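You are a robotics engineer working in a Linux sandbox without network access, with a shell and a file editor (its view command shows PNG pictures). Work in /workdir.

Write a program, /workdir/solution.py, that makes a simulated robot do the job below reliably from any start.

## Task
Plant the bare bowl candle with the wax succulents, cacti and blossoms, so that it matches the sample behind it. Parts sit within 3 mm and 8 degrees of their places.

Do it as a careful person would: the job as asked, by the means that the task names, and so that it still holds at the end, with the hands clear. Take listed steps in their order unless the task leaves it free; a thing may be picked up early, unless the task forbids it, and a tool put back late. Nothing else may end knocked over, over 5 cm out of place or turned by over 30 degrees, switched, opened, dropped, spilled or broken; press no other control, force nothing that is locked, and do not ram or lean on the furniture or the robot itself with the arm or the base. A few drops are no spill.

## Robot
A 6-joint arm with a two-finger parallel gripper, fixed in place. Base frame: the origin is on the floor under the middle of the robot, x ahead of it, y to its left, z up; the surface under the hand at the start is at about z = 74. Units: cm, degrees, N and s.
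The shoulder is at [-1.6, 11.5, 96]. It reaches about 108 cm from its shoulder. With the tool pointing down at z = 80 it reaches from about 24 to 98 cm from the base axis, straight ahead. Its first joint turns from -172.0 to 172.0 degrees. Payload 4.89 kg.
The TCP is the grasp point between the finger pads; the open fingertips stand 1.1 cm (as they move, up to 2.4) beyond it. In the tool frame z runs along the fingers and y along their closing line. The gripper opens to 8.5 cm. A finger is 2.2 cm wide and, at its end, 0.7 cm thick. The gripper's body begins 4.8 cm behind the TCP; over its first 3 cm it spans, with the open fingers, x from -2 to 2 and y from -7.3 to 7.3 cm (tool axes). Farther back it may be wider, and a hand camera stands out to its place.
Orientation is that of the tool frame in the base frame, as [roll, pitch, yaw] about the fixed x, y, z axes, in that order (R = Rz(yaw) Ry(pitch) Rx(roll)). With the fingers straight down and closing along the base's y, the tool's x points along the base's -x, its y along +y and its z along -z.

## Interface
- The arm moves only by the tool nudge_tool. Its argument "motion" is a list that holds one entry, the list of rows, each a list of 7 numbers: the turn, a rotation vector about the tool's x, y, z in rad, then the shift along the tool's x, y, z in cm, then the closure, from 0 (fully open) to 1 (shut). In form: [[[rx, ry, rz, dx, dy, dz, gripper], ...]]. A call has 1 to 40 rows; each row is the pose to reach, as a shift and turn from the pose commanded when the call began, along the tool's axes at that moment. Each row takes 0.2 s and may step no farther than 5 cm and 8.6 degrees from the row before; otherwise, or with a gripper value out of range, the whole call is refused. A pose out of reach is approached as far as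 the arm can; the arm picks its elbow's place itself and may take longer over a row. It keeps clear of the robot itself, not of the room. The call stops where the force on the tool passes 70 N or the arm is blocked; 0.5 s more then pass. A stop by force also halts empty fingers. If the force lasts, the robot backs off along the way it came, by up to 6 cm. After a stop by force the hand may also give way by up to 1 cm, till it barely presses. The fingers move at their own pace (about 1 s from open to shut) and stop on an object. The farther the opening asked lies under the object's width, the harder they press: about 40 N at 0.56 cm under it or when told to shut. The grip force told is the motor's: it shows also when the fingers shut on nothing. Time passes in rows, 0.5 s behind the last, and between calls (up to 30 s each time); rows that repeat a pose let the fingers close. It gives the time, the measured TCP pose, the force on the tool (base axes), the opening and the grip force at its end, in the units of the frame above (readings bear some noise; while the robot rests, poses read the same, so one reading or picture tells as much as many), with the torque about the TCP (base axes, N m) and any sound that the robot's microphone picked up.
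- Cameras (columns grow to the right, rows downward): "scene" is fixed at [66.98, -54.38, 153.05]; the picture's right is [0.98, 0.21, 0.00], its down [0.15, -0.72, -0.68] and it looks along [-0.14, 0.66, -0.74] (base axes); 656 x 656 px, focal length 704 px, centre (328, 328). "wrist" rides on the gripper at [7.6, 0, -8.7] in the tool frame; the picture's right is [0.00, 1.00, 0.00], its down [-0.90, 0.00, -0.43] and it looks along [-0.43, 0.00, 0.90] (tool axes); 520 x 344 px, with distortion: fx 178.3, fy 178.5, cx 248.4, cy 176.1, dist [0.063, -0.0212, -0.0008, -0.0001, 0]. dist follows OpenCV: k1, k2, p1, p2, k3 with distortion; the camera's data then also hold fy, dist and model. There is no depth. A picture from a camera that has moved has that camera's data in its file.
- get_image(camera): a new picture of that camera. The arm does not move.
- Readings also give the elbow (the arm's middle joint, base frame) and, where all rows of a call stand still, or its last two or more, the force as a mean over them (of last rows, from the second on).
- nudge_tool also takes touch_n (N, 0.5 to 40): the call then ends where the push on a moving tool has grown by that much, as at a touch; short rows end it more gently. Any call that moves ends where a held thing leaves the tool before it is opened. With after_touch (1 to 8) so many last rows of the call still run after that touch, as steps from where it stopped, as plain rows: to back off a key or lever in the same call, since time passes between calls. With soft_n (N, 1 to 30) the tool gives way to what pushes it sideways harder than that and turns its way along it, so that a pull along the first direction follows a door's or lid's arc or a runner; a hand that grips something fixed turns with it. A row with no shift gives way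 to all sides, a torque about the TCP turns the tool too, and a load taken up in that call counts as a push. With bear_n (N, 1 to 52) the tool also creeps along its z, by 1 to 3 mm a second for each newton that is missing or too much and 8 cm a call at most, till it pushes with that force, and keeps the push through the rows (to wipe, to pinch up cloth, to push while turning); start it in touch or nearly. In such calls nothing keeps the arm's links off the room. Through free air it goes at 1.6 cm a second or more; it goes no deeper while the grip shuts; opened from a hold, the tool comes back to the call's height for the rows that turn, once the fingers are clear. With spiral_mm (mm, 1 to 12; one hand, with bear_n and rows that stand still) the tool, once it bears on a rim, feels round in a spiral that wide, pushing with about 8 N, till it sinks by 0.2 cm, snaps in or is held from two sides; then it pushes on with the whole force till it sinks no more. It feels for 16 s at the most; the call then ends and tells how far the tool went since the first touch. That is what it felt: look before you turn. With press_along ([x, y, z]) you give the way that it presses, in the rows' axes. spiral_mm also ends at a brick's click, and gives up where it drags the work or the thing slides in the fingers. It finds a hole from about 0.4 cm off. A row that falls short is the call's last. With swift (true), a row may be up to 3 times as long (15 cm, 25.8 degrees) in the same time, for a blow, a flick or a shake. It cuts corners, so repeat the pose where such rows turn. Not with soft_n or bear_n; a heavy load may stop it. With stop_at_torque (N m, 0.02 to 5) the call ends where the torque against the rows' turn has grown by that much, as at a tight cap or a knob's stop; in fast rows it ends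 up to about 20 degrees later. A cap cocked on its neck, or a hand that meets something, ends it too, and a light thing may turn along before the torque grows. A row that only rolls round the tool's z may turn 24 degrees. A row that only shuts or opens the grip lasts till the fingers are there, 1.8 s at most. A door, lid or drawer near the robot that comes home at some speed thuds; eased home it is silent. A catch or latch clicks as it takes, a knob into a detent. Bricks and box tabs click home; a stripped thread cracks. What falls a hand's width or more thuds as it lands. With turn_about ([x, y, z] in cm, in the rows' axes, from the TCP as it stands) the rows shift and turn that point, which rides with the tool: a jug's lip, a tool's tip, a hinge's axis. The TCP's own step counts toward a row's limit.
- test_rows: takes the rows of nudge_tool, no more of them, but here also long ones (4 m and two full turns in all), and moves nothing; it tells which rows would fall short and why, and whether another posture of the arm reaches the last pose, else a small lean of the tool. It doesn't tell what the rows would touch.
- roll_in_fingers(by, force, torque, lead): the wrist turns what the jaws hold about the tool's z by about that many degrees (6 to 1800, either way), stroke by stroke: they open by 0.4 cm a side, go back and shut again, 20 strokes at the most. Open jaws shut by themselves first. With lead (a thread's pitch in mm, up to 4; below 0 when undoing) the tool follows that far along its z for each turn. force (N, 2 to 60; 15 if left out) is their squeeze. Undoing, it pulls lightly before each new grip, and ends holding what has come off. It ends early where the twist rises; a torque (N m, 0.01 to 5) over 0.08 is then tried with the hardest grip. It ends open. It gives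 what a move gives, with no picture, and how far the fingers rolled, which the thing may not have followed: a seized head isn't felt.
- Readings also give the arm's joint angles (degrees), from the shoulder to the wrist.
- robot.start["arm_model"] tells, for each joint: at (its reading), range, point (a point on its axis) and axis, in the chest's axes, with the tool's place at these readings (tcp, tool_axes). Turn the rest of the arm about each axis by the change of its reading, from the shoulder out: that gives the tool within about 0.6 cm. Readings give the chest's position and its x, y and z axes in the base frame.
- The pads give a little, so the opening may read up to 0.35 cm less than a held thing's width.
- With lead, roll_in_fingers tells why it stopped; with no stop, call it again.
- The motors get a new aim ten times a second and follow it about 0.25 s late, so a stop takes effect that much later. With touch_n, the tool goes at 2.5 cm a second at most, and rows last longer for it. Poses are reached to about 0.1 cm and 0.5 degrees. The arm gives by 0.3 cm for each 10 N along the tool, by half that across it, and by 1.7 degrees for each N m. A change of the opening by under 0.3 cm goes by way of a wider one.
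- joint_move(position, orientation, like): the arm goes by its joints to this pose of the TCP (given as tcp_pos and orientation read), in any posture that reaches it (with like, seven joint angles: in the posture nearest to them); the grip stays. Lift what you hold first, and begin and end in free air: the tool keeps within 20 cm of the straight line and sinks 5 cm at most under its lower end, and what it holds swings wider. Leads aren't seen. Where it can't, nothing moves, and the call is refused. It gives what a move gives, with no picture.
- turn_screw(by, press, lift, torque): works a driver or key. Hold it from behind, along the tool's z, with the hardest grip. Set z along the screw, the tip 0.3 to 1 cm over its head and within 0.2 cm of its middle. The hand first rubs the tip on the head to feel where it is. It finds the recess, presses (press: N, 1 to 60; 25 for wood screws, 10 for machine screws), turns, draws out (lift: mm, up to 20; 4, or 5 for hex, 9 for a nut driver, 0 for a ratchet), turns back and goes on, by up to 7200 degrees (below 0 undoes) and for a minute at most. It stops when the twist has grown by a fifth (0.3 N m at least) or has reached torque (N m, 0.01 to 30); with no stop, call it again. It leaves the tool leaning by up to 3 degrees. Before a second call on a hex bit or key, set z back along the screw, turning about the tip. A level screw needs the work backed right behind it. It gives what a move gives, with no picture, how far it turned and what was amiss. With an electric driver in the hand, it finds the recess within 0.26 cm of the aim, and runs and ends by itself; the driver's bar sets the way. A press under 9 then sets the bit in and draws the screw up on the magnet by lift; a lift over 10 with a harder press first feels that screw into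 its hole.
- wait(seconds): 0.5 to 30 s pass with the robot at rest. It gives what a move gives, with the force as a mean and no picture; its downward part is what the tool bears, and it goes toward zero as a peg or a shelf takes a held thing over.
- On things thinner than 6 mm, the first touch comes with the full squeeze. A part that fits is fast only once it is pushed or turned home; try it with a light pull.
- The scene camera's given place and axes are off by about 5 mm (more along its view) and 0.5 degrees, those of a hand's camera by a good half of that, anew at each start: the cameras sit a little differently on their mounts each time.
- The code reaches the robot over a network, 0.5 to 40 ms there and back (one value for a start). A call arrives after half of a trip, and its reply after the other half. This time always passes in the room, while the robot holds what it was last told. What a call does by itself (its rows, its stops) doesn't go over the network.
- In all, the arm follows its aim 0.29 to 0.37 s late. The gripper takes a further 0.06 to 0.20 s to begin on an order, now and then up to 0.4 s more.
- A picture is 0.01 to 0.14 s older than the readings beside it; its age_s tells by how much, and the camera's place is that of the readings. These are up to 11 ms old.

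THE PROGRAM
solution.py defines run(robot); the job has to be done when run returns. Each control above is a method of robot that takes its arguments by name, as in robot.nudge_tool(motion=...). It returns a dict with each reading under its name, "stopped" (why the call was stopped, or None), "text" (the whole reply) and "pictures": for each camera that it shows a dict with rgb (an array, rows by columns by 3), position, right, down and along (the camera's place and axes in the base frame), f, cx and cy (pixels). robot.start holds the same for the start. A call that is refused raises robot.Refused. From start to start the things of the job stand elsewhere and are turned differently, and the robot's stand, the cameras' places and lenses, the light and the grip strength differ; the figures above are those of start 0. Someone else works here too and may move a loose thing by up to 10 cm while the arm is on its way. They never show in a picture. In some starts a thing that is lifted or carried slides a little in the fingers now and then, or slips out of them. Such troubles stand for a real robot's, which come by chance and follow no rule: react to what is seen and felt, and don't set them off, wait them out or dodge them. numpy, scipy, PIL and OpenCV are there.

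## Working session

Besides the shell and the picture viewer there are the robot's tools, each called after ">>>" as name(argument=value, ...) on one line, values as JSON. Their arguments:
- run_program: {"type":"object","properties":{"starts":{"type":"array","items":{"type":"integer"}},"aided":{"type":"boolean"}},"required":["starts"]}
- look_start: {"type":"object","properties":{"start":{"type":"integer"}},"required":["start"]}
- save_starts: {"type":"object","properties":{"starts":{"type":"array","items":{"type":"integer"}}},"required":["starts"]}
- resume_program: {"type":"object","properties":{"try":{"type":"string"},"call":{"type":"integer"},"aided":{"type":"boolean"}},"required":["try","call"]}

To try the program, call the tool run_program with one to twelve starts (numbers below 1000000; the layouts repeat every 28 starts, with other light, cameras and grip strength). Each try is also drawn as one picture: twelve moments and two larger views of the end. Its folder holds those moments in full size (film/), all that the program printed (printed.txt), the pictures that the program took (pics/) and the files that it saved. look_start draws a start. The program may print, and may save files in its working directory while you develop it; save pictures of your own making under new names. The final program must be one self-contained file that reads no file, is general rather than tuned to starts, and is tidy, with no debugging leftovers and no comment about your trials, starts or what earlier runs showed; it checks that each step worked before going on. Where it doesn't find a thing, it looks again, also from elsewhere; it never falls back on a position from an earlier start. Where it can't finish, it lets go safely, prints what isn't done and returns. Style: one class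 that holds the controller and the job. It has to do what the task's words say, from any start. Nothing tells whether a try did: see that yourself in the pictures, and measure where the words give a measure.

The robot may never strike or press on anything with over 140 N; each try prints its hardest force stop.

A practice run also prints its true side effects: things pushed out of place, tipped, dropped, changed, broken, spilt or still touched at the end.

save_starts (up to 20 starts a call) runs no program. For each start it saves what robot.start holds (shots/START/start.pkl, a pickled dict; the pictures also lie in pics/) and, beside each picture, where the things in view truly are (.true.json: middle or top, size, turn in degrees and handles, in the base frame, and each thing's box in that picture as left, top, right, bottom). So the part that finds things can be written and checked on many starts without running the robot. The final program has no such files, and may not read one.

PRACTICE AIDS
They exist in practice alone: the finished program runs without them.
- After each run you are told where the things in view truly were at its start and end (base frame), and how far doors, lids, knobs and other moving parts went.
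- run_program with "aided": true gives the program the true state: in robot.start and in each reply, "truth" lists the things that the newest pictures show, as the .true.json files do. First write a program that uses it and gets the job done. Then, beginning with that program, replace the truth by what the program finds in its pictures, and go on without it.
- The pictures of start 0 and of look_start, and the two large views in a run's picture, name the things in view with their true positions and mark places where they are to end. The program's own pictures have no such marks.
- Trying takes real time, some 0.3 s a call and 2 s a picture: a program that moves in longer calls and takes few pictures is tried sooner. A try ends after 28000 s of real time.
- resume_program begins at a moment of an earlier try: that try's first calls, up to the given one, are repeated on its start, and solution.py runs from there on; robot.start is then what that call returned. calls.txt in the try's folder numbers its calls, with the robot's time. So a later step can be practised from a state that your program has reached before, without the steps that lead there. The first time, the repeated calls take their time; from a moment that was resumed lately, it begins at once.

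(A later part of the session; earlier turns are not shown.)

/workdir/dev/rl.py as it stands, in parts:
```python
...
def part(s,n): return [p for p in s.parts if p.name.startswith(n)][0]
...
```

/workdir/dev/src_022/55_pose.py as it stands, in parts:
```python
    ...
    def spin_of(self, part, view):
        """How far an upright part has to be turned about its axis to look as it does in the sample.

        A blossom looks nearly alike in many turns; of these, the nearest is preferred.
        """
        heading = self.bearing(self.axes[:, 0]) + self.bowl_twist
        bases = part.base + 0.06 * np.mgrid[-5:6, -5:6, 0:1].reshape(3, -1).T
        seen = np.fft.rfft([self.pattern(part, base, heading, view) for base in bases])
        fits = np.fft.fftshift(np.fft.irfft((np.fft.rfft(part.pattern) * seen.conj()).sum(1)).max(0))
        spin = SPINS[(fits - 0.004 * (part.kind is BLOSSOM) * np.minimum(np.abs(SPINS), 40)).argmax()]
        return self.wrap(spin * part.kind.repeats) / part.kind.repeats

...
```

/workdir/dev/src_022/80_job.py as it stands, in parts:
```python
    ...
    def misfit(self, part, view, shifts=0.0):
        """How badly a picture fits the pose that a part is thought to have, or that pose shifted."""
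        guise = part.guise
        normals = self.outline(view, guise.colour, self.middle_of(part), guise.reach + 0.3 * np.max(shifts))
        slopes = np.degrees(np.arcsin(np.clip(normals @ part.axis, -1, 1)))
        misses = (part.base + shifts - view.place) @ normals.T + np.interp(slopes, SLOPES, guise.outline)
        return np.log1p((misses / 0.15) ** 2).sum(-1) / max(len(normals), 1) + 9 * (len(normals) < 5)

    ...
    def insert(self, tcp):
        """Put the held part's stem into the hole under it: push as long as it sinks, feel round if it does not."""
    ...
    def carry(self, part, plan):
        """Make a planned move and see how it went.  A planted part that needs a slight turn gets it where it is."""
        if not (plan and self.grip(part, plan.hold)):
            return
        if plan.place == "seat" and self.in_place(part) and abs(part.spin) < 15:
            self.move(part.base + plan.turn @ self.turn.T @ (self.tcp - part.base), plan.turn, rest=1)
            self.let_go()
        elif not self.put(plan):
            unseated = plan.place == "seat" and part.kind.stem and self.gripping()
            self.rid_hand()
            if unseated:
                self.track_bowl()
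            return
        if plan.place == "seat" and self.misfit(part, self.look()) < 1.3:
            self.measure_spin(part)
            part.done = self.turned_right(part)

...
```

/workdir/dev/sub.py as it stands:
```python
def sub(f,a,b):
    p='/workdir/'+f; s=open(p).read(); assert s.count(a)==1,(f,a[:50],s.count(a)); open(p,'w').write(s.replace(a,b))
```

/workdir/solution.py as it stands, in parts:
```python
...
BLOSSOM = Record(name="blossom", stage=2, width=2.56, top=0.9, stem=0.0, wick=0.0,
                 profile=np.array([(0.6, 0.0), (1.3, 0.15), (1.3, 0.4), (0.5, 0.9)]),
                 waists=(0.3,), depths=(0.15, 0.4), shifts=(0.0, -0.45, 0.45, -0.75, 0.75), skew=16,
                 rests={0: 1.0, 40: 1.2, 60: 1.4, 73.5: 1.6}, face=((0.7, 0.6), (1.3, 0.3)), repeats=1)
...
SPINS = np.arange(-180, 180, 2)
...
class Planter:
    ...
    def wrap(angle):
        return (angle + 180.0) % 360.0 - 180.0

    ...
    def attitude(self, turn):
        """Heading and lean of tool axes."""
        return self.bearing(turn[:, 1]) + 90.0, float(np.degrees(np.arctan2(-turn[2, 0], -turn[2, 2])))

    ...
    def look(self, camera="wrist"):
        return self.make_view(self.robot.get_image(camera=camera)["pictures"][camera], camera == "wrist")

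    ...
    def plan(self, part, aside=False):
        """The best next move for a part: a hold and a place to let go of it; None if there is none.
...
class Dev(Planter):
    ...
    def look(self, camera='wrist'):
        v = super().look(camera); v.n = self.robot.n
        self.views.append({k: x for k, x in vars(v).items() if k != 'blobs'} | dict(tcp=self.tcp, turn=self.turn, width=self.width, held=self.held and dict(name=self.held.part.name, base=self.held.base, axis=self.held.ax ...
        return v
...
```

>>> run_program(starts=[451,460,473,474,476,497], aided=true)

```text
start 451: the program ran to its end; ended at 1195 s after 742 calls; force stops 0; side effects: none; picture: runs/022_start451/film.png
truly, at the start (base frame, cm): green wax succulent middle [75.2, 21.5, 77.1], turned -45.0 degrees; purple wax succulent middle [51.1, 45.5, 77.0], turned -45.0 degrees; teal wax succulent middle [83.8, 21.5, 76.6], turned 113.0 degrees; pink wax ball cactus middle [35.3, 42.5, 77.9], turned -24.0 degrees; yellow wax succulent middle [46.3, 42.5, 76.2], turned -9.0 degrees; orange wax ball cactus middle [81.1, 2.8, 77.0], turned -167.0 degrees; red wax succulent middle [52.1, 50.6, 76.7], turned -84.0 degrees; blue wax succulent middle [72.1, 19.7, 76.8], turned 21.0 degrees; green wax column cactus middle [38.1, 49.5, 76.4], turned -109.0 degrees; pink wax blossom middle [56.8, 51.1, 76.7], turned -45.0 degrees; white wax blossom middle [75.9, 9.4, 76.7], turned -45.0 degrees; bare bowl candle middle [62.8, 33.1, 77.3], turned -45.0 degrees; bowl candle board middle [62.4, 32.7, 75.4], turned -45.0 degrees; sample bowl candle middle [82.2, 50.7, 81.7], turned -47.0 degrees
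truly, at the end (base frame, cm): green wax succulent middle [60.2, 27.0, 79.8], turned -47.0 degrees; purple wax succulent middle [65.3, 27.0, 79.7], turned -44.0 degrees; teal wax succulent middle [68.9, 30.6, 79.7], turned -45.0 degrees; pink wax ball cactus middle [68.9, 35.7, 81.0], turned -19.0 degrees; yellow wax succulent middle [65.3, 39.2, 79.7], turned -44.0 degrees; orange wax ball cactus middle [60.3, 39.3, 81.0], turned 160.0 degrees; red wax succulent middle [56.7, 35.6, 79.8], turned -46.0 degrees; blue wax succulent middle [56.7, 30.6, 79.8], turned -45.0 degrees; green wax column cactus middle [62.8, 33.1, 82.6], turned -96.0 degrees; pink wax blossom middle [62.8, 33.2, 85.9], turned -43.0 degrees; white wax blossom middle [68.8, 35.8, 82.7], turned -45.0 degrees; bare bowl candle middle [62.8, 33.1, 77.3], turned -45.0 degrees; bowl candle board middle [62.4, 32.7, 75.4], turned -45.0 degrees
All parts are planted as in the sample.

start 460: the program ran to its end; ended at 1159 s after 770 calls; force stops 0; side effects: none; picture: runs/022_start460/film.png
truly, at the start (base frame, cm): green wax succulent middle [63.3, -8.0, 77.1], turned -90.0 degrees; purple wax succulent middle [63.3, 26.0, 77.0], turned -90.0 degrees; teal wax succulent middle [63.3, -17.0, 77.0], turned -90.0 degrees; pink wax ball cactus middle [64.6, 42.2, 76.4], turned 62.0 degrees; yellow wax succulent middle [57.6, 27.6, 76.2], turned 111.0 degrees; orange wax ball cactus middle [72.7, -18.7, 77.9], turned 72.0 degrees; red wax succulent middle [71.3, 35.0, 77.1], turned -90.0 degrees; blue wax succulent middle [55.3, -8.0, 77.1], turned -90.0 degrees; green wax column cactus middle [46.0, 23.6, 78.6], turned 118.0 degrees; pink wax blossom middle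 [71.3, 26.0, 76.7], turned -90.0 degrees; white wax blossom middle [55.3, -17.0, 76.7], turned -90.0 degrees
truly, at the end (base frame, cm): green wax succulent middle [56.7, 6.6, 79.8], turned -93.0 degrees; purple wax succulent middle [60.3, 3.0, 79.7], turned -90.0 degrees; teal wax succulent middle [65.3, 3.0, 79.7], turned -90.0 degrees; pink wax ball cactus middle [68.9, 6.6, 81.0], turned -90.0 degrees; yellow wax succulent middle [68.9, 11.6, 79.7], turned -90.0 degrees; orange wax ball cactus middle [65.3, 15.2, 81.0], turned -165.0 degrees; red wax succulent middle [71.3, 35.0, 77.1], turned -90.0 degrees; blue wax succulent middle [56.7, 11.6, 79.8], turned -90.0 degrees; green wax column cactus middle [62.8, 9.1, 82.6], turned 90.0 degrees; pink wax blossom middle [62.8, 9.2, 85.9], turned 101.0 degrees; white wax blossom middle [68.9, 6.6, 82.7], turned -89.0 degrees; bare bowl candle middle [62.8, 9.0, 77.3], turned -90.0 degrees; bowl candle board middle [62.3, 9.0, 75.4], turned -90.0 degrees
Not as in the sample: red succulent

start 473: the program ran to its end; ended at 1139 s after 662 calls; force stops 0; side effects: none; picture: runs/022_start473/film.png
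truly, at the start (base frame, cm): green wax succulent middle [73.3, -18.0, 77.1], turned -90.0 degrees; purple wax succulent middle [73.3, 16.0, 77.0], turned -90.0 degrees; teal wax succulent middle [73.3, -27.0, 77.0], turned -90.0 degrees; pink wax ball cactus middle [64.1, 28.5, 77.9], turned 17.0 degrees; yellow wax succulent middle [65.3, 16.0, 77.0], turned -90.0 degrees; orange wax ball cactus middle [56.9, -18.5, 77.0], turned 16.0 degrees; red wax succulent middle [79.4, 22.5, 76.7], turned -109.0 degrees; blue wax succulent middle [63.0, -16.6, 76.2], turned -116.0 degrees; green wax column cactus middle [57.8, 9.2, 78.6], turned -112.0 degrees; pink wax blossom middle [81.3, 16.0, 76.7], turned -90.0 degrees; white wax blossom middle [65.3, -27.0, 76.7], turned -90.0 degrees
truly, at the end (base frame, cm): green wax succulent middle [66.7, -3.5, 79.8], turned -91.0 degrees; purple wax succulent middle [70.3, -7.1, 79.7], turned -90.0 degrees; teal wax succulent middle [75.4, -7.1, 79.7], turned -90.0 degrees; pink wax ball cactus middle [79.0, -3.5, 81.0], turned 89.0 degrees; yellow wax succulent middle [78.9, 1.6, 79.7], turned -89.0 degrees; orange wax ball cactus middle [75.4, 5.1, 81.0], turned -65.0 degrees; red wax succulent middle [79.4, 22.5, 76.7], turned -109.0 degrees; blue wax succulent middle [66.8, 1.5, 79.8], turned -88.0 degrees; green wax column cactus middle [72.9, -1.0, 82.6], turned -116.0 degrees; pink wax blossom middle [72.9, -0.9, 85.9], turned 80.0 degrees; white wax blossom middle [79.0, -3.4, 82.7], turned -90.0 degrees; bare bowl candle middle [72.8, -1.0, 77.3], turned -90.0 degrees; bowl candle board middle [72.3, -1.0, 75.4], turned -90.0 degrees
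Not as in the sample: red succulent

start 474: the program ran to its end; ended at 1121 s after 678 calls; force stops 0; side effects: none; picture: runs/022_start474/film.png
truly, at the start (base frame, cm): green wax succulent middle [63.3, -8.0, 77.1], turned -90.0 degrees; purple wax succulent middle [65.7, 27.9, 76.2], turned 123.0 degrees; teal wax succulent middle [63.3, -17.0, 77.0], turned -90.0 degrees; pink wax ball cactus middle [83.7, 29.5, 75.9], turned -128.0 degrees; yellow wax succulent middle [55.3, 26.0, 77.0], turned -90.0 degrees; orange wax ball cactus middle [60.0, -24.1, 77.9], turned 11.0 degrees; red wax succulent middle [78.2, 34.5, 75.8], turned -153.0 degrees; blue wax succulent middle [55.3, -8.0, 77.1], turned -90.0 degrees; green wax column cactus middle [62.9, 37.8, 76.4], turned 98.0 degrees; pink wax blossom middle [71.3, 26.0, 76.7], turned -90.0 degrees; white wax blossom middle [55.3, -17.0, 76.7], turned -90.0 degrees; bare bowl candle middle [62.8, 9.0, 77.3], turned -90.0 degrees; bowl candle board middle [62.3, 9.0, 75.4], turned -90.0 degrees
truly, at the end (base frame, cm): green wax succulent middle [56.7, 6.5, 79.8], turned -90.0 degrees; purple wax succulent middle [60.3, 3.0, 79.7], turned -87.0 degrees; teal wax succulent middle [65.4, 2.9, 79.7], turned -90.0 degrees; pink wax ball cactus middle [68.9, 6.5, 81.0], turned -90.0 degrees; yellow wax succulent middle [69.0, 11.6, 79.7], turned -90.0 degrees; orange wax ball cactus middle [65.3, 15.2, 81.0], turned 38.0 degrees; red wax succulent middle [60.3, 15.1, 79.8], turned -90.0 degrees; blue wax succulent middle [56.7, 11.6, 79.8], turned -88.0 degrees; green wax column cactus middle [62.8, 9.1, 82.6], turned 111.0 degrees; pink wax blossom middle [62.8, 9.1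, 85.9], turned -89.0 degrees; white wax blossom middle [68.9, 6.6, 82.7], turned -63.0 degrees; bare bowl candle middle [62.8, 9.0, 77.3], turned -90.0 degrees; bowl candle board middle [62.3, 9.0, 75.4], turned -90.0 degrees
All parts are planted as in the sample.

start 476: the program ran to its end; ended at 933 s after 573 calls; force stops 0; side effects: none; picture: runs/022_start476/film.png
truly, at the start (base frame, cm): green wax succulent middle [63.3, -13.0, 77.1], turned -90.0 degrees; purple wax succulent middle [63.3, 21.0, 77.0], turned -90.0 degrees; teal wax succulent middle [63.3, -22.0, 77.0], turned -90.0 degrees; pink wax ball cactus middle [47.2, 4.9, 77.0], turned -30.0 degrees; yellow wax succulent middle [55.3, 21.0, 77.0], turned -90.0 degrees; orange wax ball cactus middle [43.5, -20.6, 75.6], turned -35.0 degrees; red wax succulent middle [67.0, 24.5, 76.7], turned -22.0 degrees; blue wax succulent middle [53.1, -11.1, 76.2], turned 13.0 degrees; green wax column cactus middle [79.6, 28.9, 78.6], turned -75.0 degrees; pink wax blossom middle [71.3, 21.0, 76.7], turned -90.0 degrees; white wax blossom middle [55.3, -22.0, 76.7], turned -90.0 degrees
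truly, at the end (base frame, cm): green wax succulent middle [56.7, 1.5, 79.8], turned -89.0 degrees; purple wax succulent middle [60.3, -2.0, 79.7], turned -90.0 degrees; teal wax succulent middle [65.3, -2.1, 79.7], turned -90.0 degrees; pink wax ball cactus middle [68.9, 1.5, 81.0], turned -38.0 degrees; yellow wax succulent middle [68.9, 6.6, 79.7], turned -88.0 degrees; orange wax ball cactus middle [65.3, 10.1, 81.0], turned -166.0 degrees; red wax succulent middle [60.3, 10.2, 79.8], turned -90.0 degrees; blue wax succulent middle [56.7, 6.5, 79.8], turned -90.0 degrees; green wax column cactus middle [62.8, 4.0, 82.6], turned -89.0 degrees; pink wax blossom middle [62.9, 4.1, 85.9], turned -90.0 degrees; white wax blossom middle [69.0, 1.4, 82.7], turned -90.0 degrees; bare bowl candle middle [62.8, 4.0, 77.3], turned -90.0 degrees; bowl candle board middle [62.3, 4.0, 75.4], turned -90.0 degrees
All parts are planted as in the sample.

start 497: the program ran to its end; ended at 1001 s after 611 calls; force stops 0; side effects: none; picture: runs/022_start497/film.png
truly, at the start (base frame, cm): green wax succulent middle [72.6, -23.4, 76.7], turned -6.0 degrees; purple wax succulent middle [68.3, 16.0, 77.0], turned -90.0 degrees; teal wax succulent middle [68.3, -27.0, 77.0], turned -90.0 degrees; pink wax ball cactus middle [65.5, 33.4, 77.0], turned 21.0 degrees; yellow wax succulent middle [60.3, 16.0, 77.0], turned -90.0 degrees; orange wax ball cactus middle [62.3, -34.1, 77.9], turned 97.0 degrees; red wax succulent middle [85.4, 29.9, 75.9], turned -32.0 degrees; blue wax succulent middle [60.3, -18.0, 77.1], turned -90.0 degrees; green wax column cactus middle [85.2, 21.2, 78.6], turned 1.0 degrees; pink wax blossom middle [76.3, 16.0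, 76.7], turned -90.0 degrees; white wax blossom middle [60.3, -27.0, 76.7], turned -90.0 degrees; bare bowl candle middle [67.8, -1.0, 77.3], turned -90.0 degrees; bowl candle board middle [67.3, -1.0, 75.4], turned -90.0 degrees
truly, at the end (base frame, cm): green wax succulent middle [61.7, -3.5, 79.8], turned -89.0 degrees; purple wax succulent middle [65.3, -7.1, 79.7], turned -90.0 degrees; teal wax succulent middle [70.4, -7.1, 79.7], turned -90.0 degrees; pink wax ball cactus middle [73.9, -3.5, 81.0], turned 64.0 degrees; yellow wax succulent middle [74.0, 1.5, 79.7], turned -90.0 degrees; orange wax ball cactus middle [70.4, 5.0, 81.0], turned 116.0 degrees; red wax succulent middle [65.3, 5.1, 79.8], turned -91.0 degrees; blue wax succulent middle [61.7, 1.5, 79.8], turned -90.0 degrees; green wax column cactus middle [67.9, -1.0, 82.6], turned -14.0 degrees; pink wax blossom middle [67.8, -0.9, 85.9], turned -90.0 degrees; white wax blossom middle [73.9, -3.5, 82.7], turned -90.0 degrees; bare bowl candle middle [67.8, -1.0, 77.3], turned -90.0 degrees; bowl candle board middle [67.3, -1.0, 75.4], turned -90.0 degrees
All parts are planted as in the sample.
```

```bash
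cd /workdir; for r in 451 474 476 497; do echo "== $r"; awk '/seen red/{f=1} /seen yellow/{if(f) exit} f' runs/022_start$r/log.txt | grep -v 'hole \|BLOCKER None\|touch at [12]\...* (3.0, 0.1)\|SPIN' | cut -c1-5,6-135 | sed 's/red succulent//; s/ yaw.*//' | head -22; done; for r in 460 473; do grep -c "BLOCKER None plan None" runs/022_start$r/log.txt; done
```

```text
== 451
  47    67 seen  [4.76, 19.93, -2.03] tilt 177 err [0.05, 0.05, -0.14] true tilt 180
  52    78   pick lean -9.0 gap 0.56 skew 1 w 3.56 inhand [0.04, -0.05, -0.13] tilt 179
  56    86   grip  u 0.00 cost 0.46 w 3.56 inhand [0.1, 0.01, -0.13] tilt 139
  61    99   put table lean 31 gap 0.42 tilt 137 err [0.71, -0.01, -0.14] true tilt 137
  67   107 seen  [-20.98, 12.41, -2.54] tilt 137 err [0.35, -0.16, 0.31] true tilt 137
  69   111   misfit 3.12
  75   119   WATCHED 8 [-0.18, 0.1, 0.0] err [-0.02, 0.12, -0.14] true tilt 137
  79   126   pick lean 0.0 gap 1.07 skew 0 w 3.46 inhand [0.01, -0.04, -0.04] tilt 136
  83   131   grip  u 0.00 cost 0.38 w 3.46 inhand [-0.02, -0.0, -0.06] tilt 136
  88   145   put table lean -0 gap 0.60 tilt 137 err [-0.09, -0.11, -0.04] true tilt 136
  94   153 seen  [-19.84, 10.66, -2.94] tilt 140 err [-0.01, 0.03, -0.01] true tilt 136
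  99   164   pick lean 0.0 gap 0.63 skew 0 w 3.49 inhand [-0.03, -0.02, -0.01] tilt 136
 103   169   grip  u -0.06 cost 0.34 w 3.49 inhand [-0.05, 0.02, -0.03] tilt 133
 105   176    stopped: stopped in row 15: the held thing left the tool; the commanded pose is now the measured one
 108   183   put table lean 3 gap 0.55 tilt 137 err [5.91, -5.91, 0.45] true tilt 49
 114   191 seen  [-20.1, 19.08, -4.4] tilt 49 err [-0.02, 0.03, -0.11] true tilt 49
 119   203   pick lean 0.0 gap 0.53 skew 0 w 3.51 inhand [-0.03, 0.04, -0.11] tilt 50
 123   209   grip  u 0.06 cost 0.54 w 3.51 inhand [-0.04, 0.06, -0.13] tilt 6
 125   215     touch at 1.96 () xy [0.05, -0.04] w 3.51 inhand [-0.12, 0.07, -0.09] tilt 6
 127   219    text: the tool went since the first touch: [-0.11, 0.02, -1.25] | stopped in row 3: it sank and bears again, or is held f
 130   224   put holder lean 49 gap 0.53 tilt 0 err [0.02, -0.02, -0.01] true tilt 0
 136   232 seen  [8.42, 25.98, -2.7] tilt 0 err [-0.02, -0.01, -0.01] true tilt 0
== 474
  45    66 seen  [15.3, 25.65, -2.98] tilt 178 err [-0.05, 0.08, -0.2] true tilt 180
  50    77   pick lean 9.0 gap 0.50 skew 1 w 3.49 inhand [-0.09, -0.03, -0.19] tilt 179
  54    85   grip  u -0.12 cost 0.27 w 3.49 inhand [-0.01, 0.02, -0.18] tilt 139
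  59    99   put table lean -32 gap 0.41 tilt 137 err [-0.11, -0.34, -0.06] true tilt 136
  65   106 seen  [-19.99, 31.0, -2.94] tilt 137 err [-0.11, 0.01, 0.01] true tilt 136
  70   117   pick lean 0.0 gap 0.67 skew 0 w 3.44 inhand [0.11, -0.02, 0.01] tilt 136
  74   122   grip  u 0.06 cost 0.36 w 3.44 inhand [0.11, -0.01, -0.05] tilt 136
  79   136   put table lean 0 gap 0.60 tilt 137 err [-0.01, -0.04, -0.06] true tilt 136
  85   143 seen  [-20.06, 30.71, -2.95] tilt 136 err [-0.09, 0.02, -0.0] true tilt 136
  90   153   pick lean 0.0 gap 0.66 skew 0 w 3.48 inhand [0.12, 0.04, -0.0] tilt 136
  94   158   grip  u 0.12 cost 0.39 w 3.48 inhand [0.06, 0.03, -0.06] tilt 137
  99   172   put table lean 1 gap 0.59 tilt 137 err [-0.01, 0.06, -0.06] true tilt 136
 105   179 seen  [-20.11, 30.7, -2.97] tilt 136 err [-0.11, 0.11, -0.02] true tilt 136
 110   190   pick lean 18.0 gap 0.35 skew 0 w 3.47 inhand [0.1, 0.03, -0.05] tilt 136
 114   197   grip  u -0.03 cost 0.39 w 3.47 inhand [0.08, -0.03, -0.15] tilt 61
 119   211   put table lean -58 gap 0.33 tilt 60 err [0.09, -0.47, 0.25] true tilt 50
 125   219 seen  [-20.15, 31.29, -4.37] tilt 49 err [-0.04, 0.06, -0.09] true tilt 50
 130   230   pick lean 0.0 gap 0.56 skew 0 w 3.48 inhand [0.16, -0.02, -0.09] tilt 50
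 134   238   grip  u -0.18 cost 0.19 w 3.48 inhand [-0.35, 0.02, 0.09] tilt 6
 136   244     touch at 1.30 () xy [-0.08, 0.06] w 3.48 inhand [-0.3, 0.01, 0.1] tilt 6
 139   249   put holder lean -49 gap 0.56 tilt 0 err [0.07, -0.02, -0.02] true tilt 0
 145   257 seen  [8.41, 26.11, -2.7] tilt 0 err [-0.03, 0.1, -0.02] true tilt 0
== 476
  45    66 seen  [4.26, 20.48, -2.03] tilt 178 err [-0.03, 0.01, -0.13] true tilt 180
  50    77   pick lean -9.0 gap 0.56 skew 0 w 3.54 inhand [-0.01, 0.02, -0.14] tilt 180
  54    84   grip  u -0.15 cost 0.30 w 3.54 inhand [-0.07, 0.05, -0.13] tilt 138
  59    97   put table lean 32 gap 0.41 tilt 137 err [1.87, -1.86, -0.15] true tilt 137
  65   105 seen  [-23.18, 32.1, -3.35] tilt 141 err [0.46, 0.01, -0.52] true tilt 137
  67   109   misfit 2.69
  73   117   WATCHED 8 [-0.19, 0.05, 0.0] err [0.03, -0.11, -0.11] true tilt 137
  77   124   pick lean 0.0 gap 0.21 skew 0 w 3.58 inhand [0.09, -0.0, -0.01] tilt 137
  81   132   grip  u -0.03 cost 0.21 w 3.58 inhand [0.09, -0.0, -0.08] tilt 133
  86   145   put table lean 4 gap 0.21 tilt 137 err [-0.43, 0.03, -0.05] true tilt 136
  92   152 seen  [-25.54, 29.34, -3.04] tilt 134 err [-0.04, 0.04, -0.07] true tilt 136
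  97   162   pick lean 0.0 gap 0.60 skew 0 w 3.50 inhand [0.03, 0.06, -0.07] tilt 136
 101   168   grip  u 0.00 cost 0.15 w 3.50 inhand [0.05, -0.05, -0.09] tilt 139
 106   181   put table lean -3 gap 0.56 tilt 137 err [-0.03, 0.03, -0.05] true tilt 136
 112   188 seen  [-25.99, 29.32, -3.08] tilt 132 err [-0.03, 0.03, -0.09] true tilt 136
 117   199   pick lean -54.0 gap 0.43 skew 0 w 3.41 inhand [0.03, 0.02, -0.1] tilt 137
 121   206   grip  u 0.03 cost 0.55 w 3.41 inhand [0.1, -0.04, -0.11] tilt 64
 126   220   put table lean 18 gap 0.41 tilt 60 err [0.07, 0.67, 0.26] true tilt 50
 132   227 seen  [-26.08, 28.6, -4.38] tilt 50 err [0.0, 0.02, -0.1] true tilt 50
 137   237   pick lean 0.0 gap 0.53 skew 0 w 3.42 inhand [-0.07, 0.05, -0.1] tilt 50
 141   243   grip  u -0.06 cost 0.05 w 3.48 inhand [0.02, 0.03, -0.09] tilt 3
 143   250     touch at 0.86 () xy [-0.02, -0.02] w 3.48 inhand [-0.01, 0.02, -0.06] tilt 3
== 497
  83   113 seen  [36.39, 31.03, -2.95] tilt 134 err [0.04, 0.03, 0.05] true tilt 137
  88   124   pick lean 27.0 gap 0.54 skew 0 w 3.57 inhand [0.01, 0.06, -0.07] tilt 137
  92   135   grip  u -0.06 cost 0.36 w 3.57 inhand [0.05, -0.01, 0.02] tilt 141
  97   149   put table lean 30 gap 0.44 tilt 137 err [0.39, -0.07, -0.03] true tilt 136
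 103   156 seen  [-20.57, 30.72, -2.98] tilt 134 err [-0.04, -0.0, 0.02] true tilt 136
 108   168   pick lean 0.0 gap 0.67 skew 0 w 3.48 inhand [0.01, -0.03, 0.02] tilt 137
 112   173   grip  u -0.06 cost 0.19 w 3.48 inhand [-0.0, -0.03, -0.01] tilt 140
 117   187   put table lean 3 gap 0.55 tilt 137 err [-0.01, -0.17, -0.03] true tilt 136
 123   194 seen  [-20.07, 30.81, -2.95] tilt 136 err [-0.08, -0.02, 0.03] true tilt 136
 128   205   pick lean 0.0 gap 0.67 skew 0 w 3.49 inhand [-0.02, -0.01, 0.03] tilt 137
 132   210   grip  u 0.00 cost 0.21 w 3.49 inhand [0.06, 0.02, 0.01] tilt 137
 137   224   put table lean 1 gap 0.59 tilt 137 err [-0.01, 0.03, -0.03] true tilt 136
 143   232 seen  [-20.09, 30.63, -2.91] tilt 138 err [-0.09, 0.02, 0.05] true tilt 136
 148   243   pick lean 18.0 gap 0.38 skew 0 w 3.46 inhand [0.03, -0.04, 0.04] tilt 136
 152   250   grip  u -0.15 cost 0.37 w 3.46 inhand [-0.0, 0.04, 0.02] tilt 58
 157   263   put table lean -60 gap 0.34 tilt 60 err [-0.01, -0.21, 0.27] true tilt 50
 163   272 seen  [-20.02, 31.07, -4.32] tilt 52 err [-0.02, 0.09, -0.04] true tilt 50
 168   283   pick lean 0.0 gap 0.57 skew 0 w 3.49 inhand [0.08, 0.01, -0.04] tilt 50
 172   290   grip  u -0.03 cost 0.18 w 3.49 inhand [0.06, 0.01, -0.06] tilt 2
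 174   295     touch at 1.94 () xy [0.02, -0.04] w 3.49 inhand [0.04, 0.03, -0.02] tilt 2
 178   303   put holder lean -52 gap 0.57 tilt 0 err [-0.1, 0.11, 0.01] true tilt 0
 184   310 seen  [-7.44, 25.94, -2.7] tilt 0 err [-0.04, 0.05, 0.01] true tilt 0
24
24
```

```bash
cd /workdir; grep -m1 -A2 "seen red" runs/022_start473/log.txt | cut -c1-120; for r in 460 473 474; do echo "== $r"; awk '/seen pink blossom/{f=1} f' runs/022_start$r/log.txt | grep 'SPIN\|FAULT\|put \|PUT\|pick\|YAWS\|misfit' | cut -c1-5,12-100 | sed 's/ err \[[^]]*\]//; s/inhand \[[^]]*\]//' | head -24; done; for r in runs/022*; do grep -h YAWS $r/log.txt | cut -c12-70; done
```

```text
  47    71 seen red succulent [6.51, 23.58, -3.1] tilt 0 err [0.03, 0.08, 0.03] true tilt 0
  49    77   SPIN red succulent 18.0 err -1 [-0.05, -0.12, 13.95]
  49    77   BLOCKER purple succulent plan None cpu 3
== 460
 116   SPIN pink blossom 0.0 err 0 [-0.14, 0.11, 16.38]
 116   FAULT spin 8
 121   pick lean 0.0 gap 0.87 skew 0 w 2.45  tilt 1
 130   put table lean -0 gap 0.30 tilt 0 true tilt 0 yaw 108
 138   SPIN red succulent 0.0 err 0 [0.26, -0.19, 14.38]
 138   FAULT spin 10
 146   SPIN red succulent 0.0 err 0 [-0.21, 0.25, 14.2]
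 154   SPIN red succulent 0.0 err 0 [0.06, -0.04, 14.13]
 154   FAULT spin -9
 162   SPIN red succulent 0.0 err 0 [-0.09, 0.03, 14.47]
 170   SPIN red succulent 0.0 err 0 [0.01, -0.0, 14.51]
 170   FAULT spin 12
 178   SPIN red succulent 0.0 err 0 [0.01, -0.15, 14.5]
 186   SPIN red succulent 0.0 err 0 [-0.06, -0.21, 14.29]
 186   FAULT spin -55
 194   SPIN red succulent 0.0 err 0 [-0.02, 0.43, 14.55]
 194   FAULT spin -7
 202   SPIN red succulent 0.0 err 0 [0.14, -0.06, 14.32]
 210   SPIN red succulent 0.0 err 0 [0.02, -0.03, 14.3]
 218   SPIN red succulent 0.0 err 0 [-0.07, -0.04, 14.3]
 226   SPIN red succulent 0.0 err 0 [0.16, 0.0, 14.48]
 226   FAULT spin 60
 234   SPIN red succulent 0.0 err 0 [0.06, -0.09, 14.5]
 242   SPIN red succulent 0.0 err 0 [0.06, -0.1, 14.2]
== 473
  91   SPIN pink blossom 0.0 err 0 [0.2, 0.08, 15.21]
  91   FAULT spin -9
  96   pick lean 0.0 gap 0.88 skew 0 w 2.47  tilt 0
 105   put table lean -0 gap 0.30 tilt 0 true tilt 0 yaw 122
 113   SPIN red succulent 18.0 err -1 [-0.25, -0.31, 13.74]
 113   FAULT spin -8
 121   SPIN red succulent 18.0 err -1 [-0.07, 0.07, 13.7]
 129   SPIN red succulent 18.0 err -1 [-0.18, 0.08, 13.72]
 137   SPIN red succulent 18.0 err -1 [0.1, 0.19, 13.93]
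 145   SPIN red succulent 18.0 err -1 [-0.2, 0.11, 13.92]
 153   SPIN red succulent 18.0 err -1 [0.08, 0.11, 13.65]
 161   SPIN red succulent 18.0 err -1 [0.01, 0.32, 13.94]
 169   SPIN red succulent 18.0 err -1 [0.21, -0.14, 13.9]
 169   FAULT spin -9
 177   SPIN red succulent 18.0 err -1 [0.02, -0.04, 13.61]
 185   SPIN red succulent 18.0 err -1 [0.1, 0.15, 13.89]
 185   FAULT spin -51
 193   SPIN red succulent 18.0 err -1 [-0.11, -0.19, 13.54]
 201   SPIN red succulent 18.0 err -1 [-0.19, -0.07, 13.94]
 201   FAULT spin -9
 209   SPIN red succulent 18.0 err -1 [0.07, 0.15, 13.68]
 209   FAULT spin -10
 217   SPIN red succulent 18.0 err -1 [-0.08, 0.02, 13.74]
 225   SPIN red succulent 18.0 err -1 [-0.03, -0.14, 13.77]
== 474
 594   SPIN pink blossom 0.0 err 0 [0.27, 0.02, 12.33]
 599   pick lean 0.0 gap 0.88 skew 0 w 2.50  tilt 1
 609   put seat lean -0 gap 0.59 tilt 0 true tilt 0 yaw 1
 612   SPIN pink blossom 0.0 err 1 [0.23, -0.01, 12.35]
 626   SPIN white blossom 0.0 err 0 [0.11, -0.26, 12.23]
 631   pick lean 0.0 gap 0.96 skew 0 w 2.57  tilt 1
 641   put seat lean -0 gap 0.38 tilt 0 true tilt 0 yaw 37
 644   SPIN white blossom -10.0 err 27 [0.24, -0.15, 13.33]
 652   SPIN white blossom -10.0 err 27 [0.31, -0.13, 13.28]
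 657   pick lean 0.0 gap 0.56 skew 0 w 2.52  tilt 0
 664   SPIN white blossom 0.0 err 27 [0.23, -0.18, 13.31]
 678 YAWS [0, 0, 0, 0, 2, 3, 0, 0, -4, 1, 27] TILTS [0, 0, 0, 0, 0, 0, 0, 0, 0, 0, 0]
YAWS [-1, 1, -2, 0, 0, 1, -1, 0, 1, 2, 0] TILTS [0, 0, 0, 0
YAWS [0, 0, -3, 0, 0, 0, 2, 0, 0, -169, 1] TILTS [0, 0, 0, 
YAWS [-19, 1, -1, 0, 2, 0, 0, -1, 0, 170, 0] TILTS [0, 0, 0
YAWS [0, 0, 0, 0, 2, 3, 0, 0, -4, 1, 27] TILTS [0, 0, 0, 0,
YAWS [0, 2, 1, 0, 0, 0, 1, 0, 1, 0, 0] TILTS [0, 0, 0, 0, 0
YAWS [-1, 0, 1, 0, 0, 0, 0, 0, -1, 0, 0] TILTS [0, 0, 0, 0,
```

```bash
cd /workdir; python3 - <<'E'
import sys; sys.path.insert(0,'dev')
from sub import sub
sub('src/55_pose.py','of these, the nearest is preferred.','of these, the one that is expected is preferred.')
sub('src/55_pose.py','''        spin = SPINS[(fits - 0.004 * (part.kind is BLOSSOM) * np.minimum(np.abs(SPINS), 40)).argmax()]
''','''        surprise = np.minimum(np.abs(self.wrap(SPINS - part.spin)), 40) * (part.kind is BLOSSOM)
        spin = SPINS[(fits - 0.004 * surprise).argmax()]
''')
sub('src/80_job.py','''        if plan.place == "seat" and self.misfit(part, self.look()) < 1.3:
''','''        part.spin = self.wrap(part.spin + self.attitude(plan.hold.turn)[0] - self.attitude(plan.turn)[0])
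        if plan.place == "seat" and self.misfit(part, self.look()) < 1.3:
''')
E
./build.sh logrun; sed -n '/def swung_holds/,/def goals/p' solution.py
```

```text
    def swung_holds(self, part, hold, headings):
        """A hold, swung round the upright part so that letting go at each heading leaves it turned as in the sample."""
        period = 360 / part.kind.repeats
        swings = (headings - part.spin - hold.heading + period / 2) % period - period / 2
        turns = self.frame(hold.heading + swings, hold.lean)
        return [Record(**{**vars(hold), "turn": turn, "tcp": tcp, "gap": gap, "worth": worth})
                for turn, tcp, gap, worth in zip(turns, *self.rate_grips(part, turns, hold.height, hold.waist))]

    def goals(self, part, hold):
```

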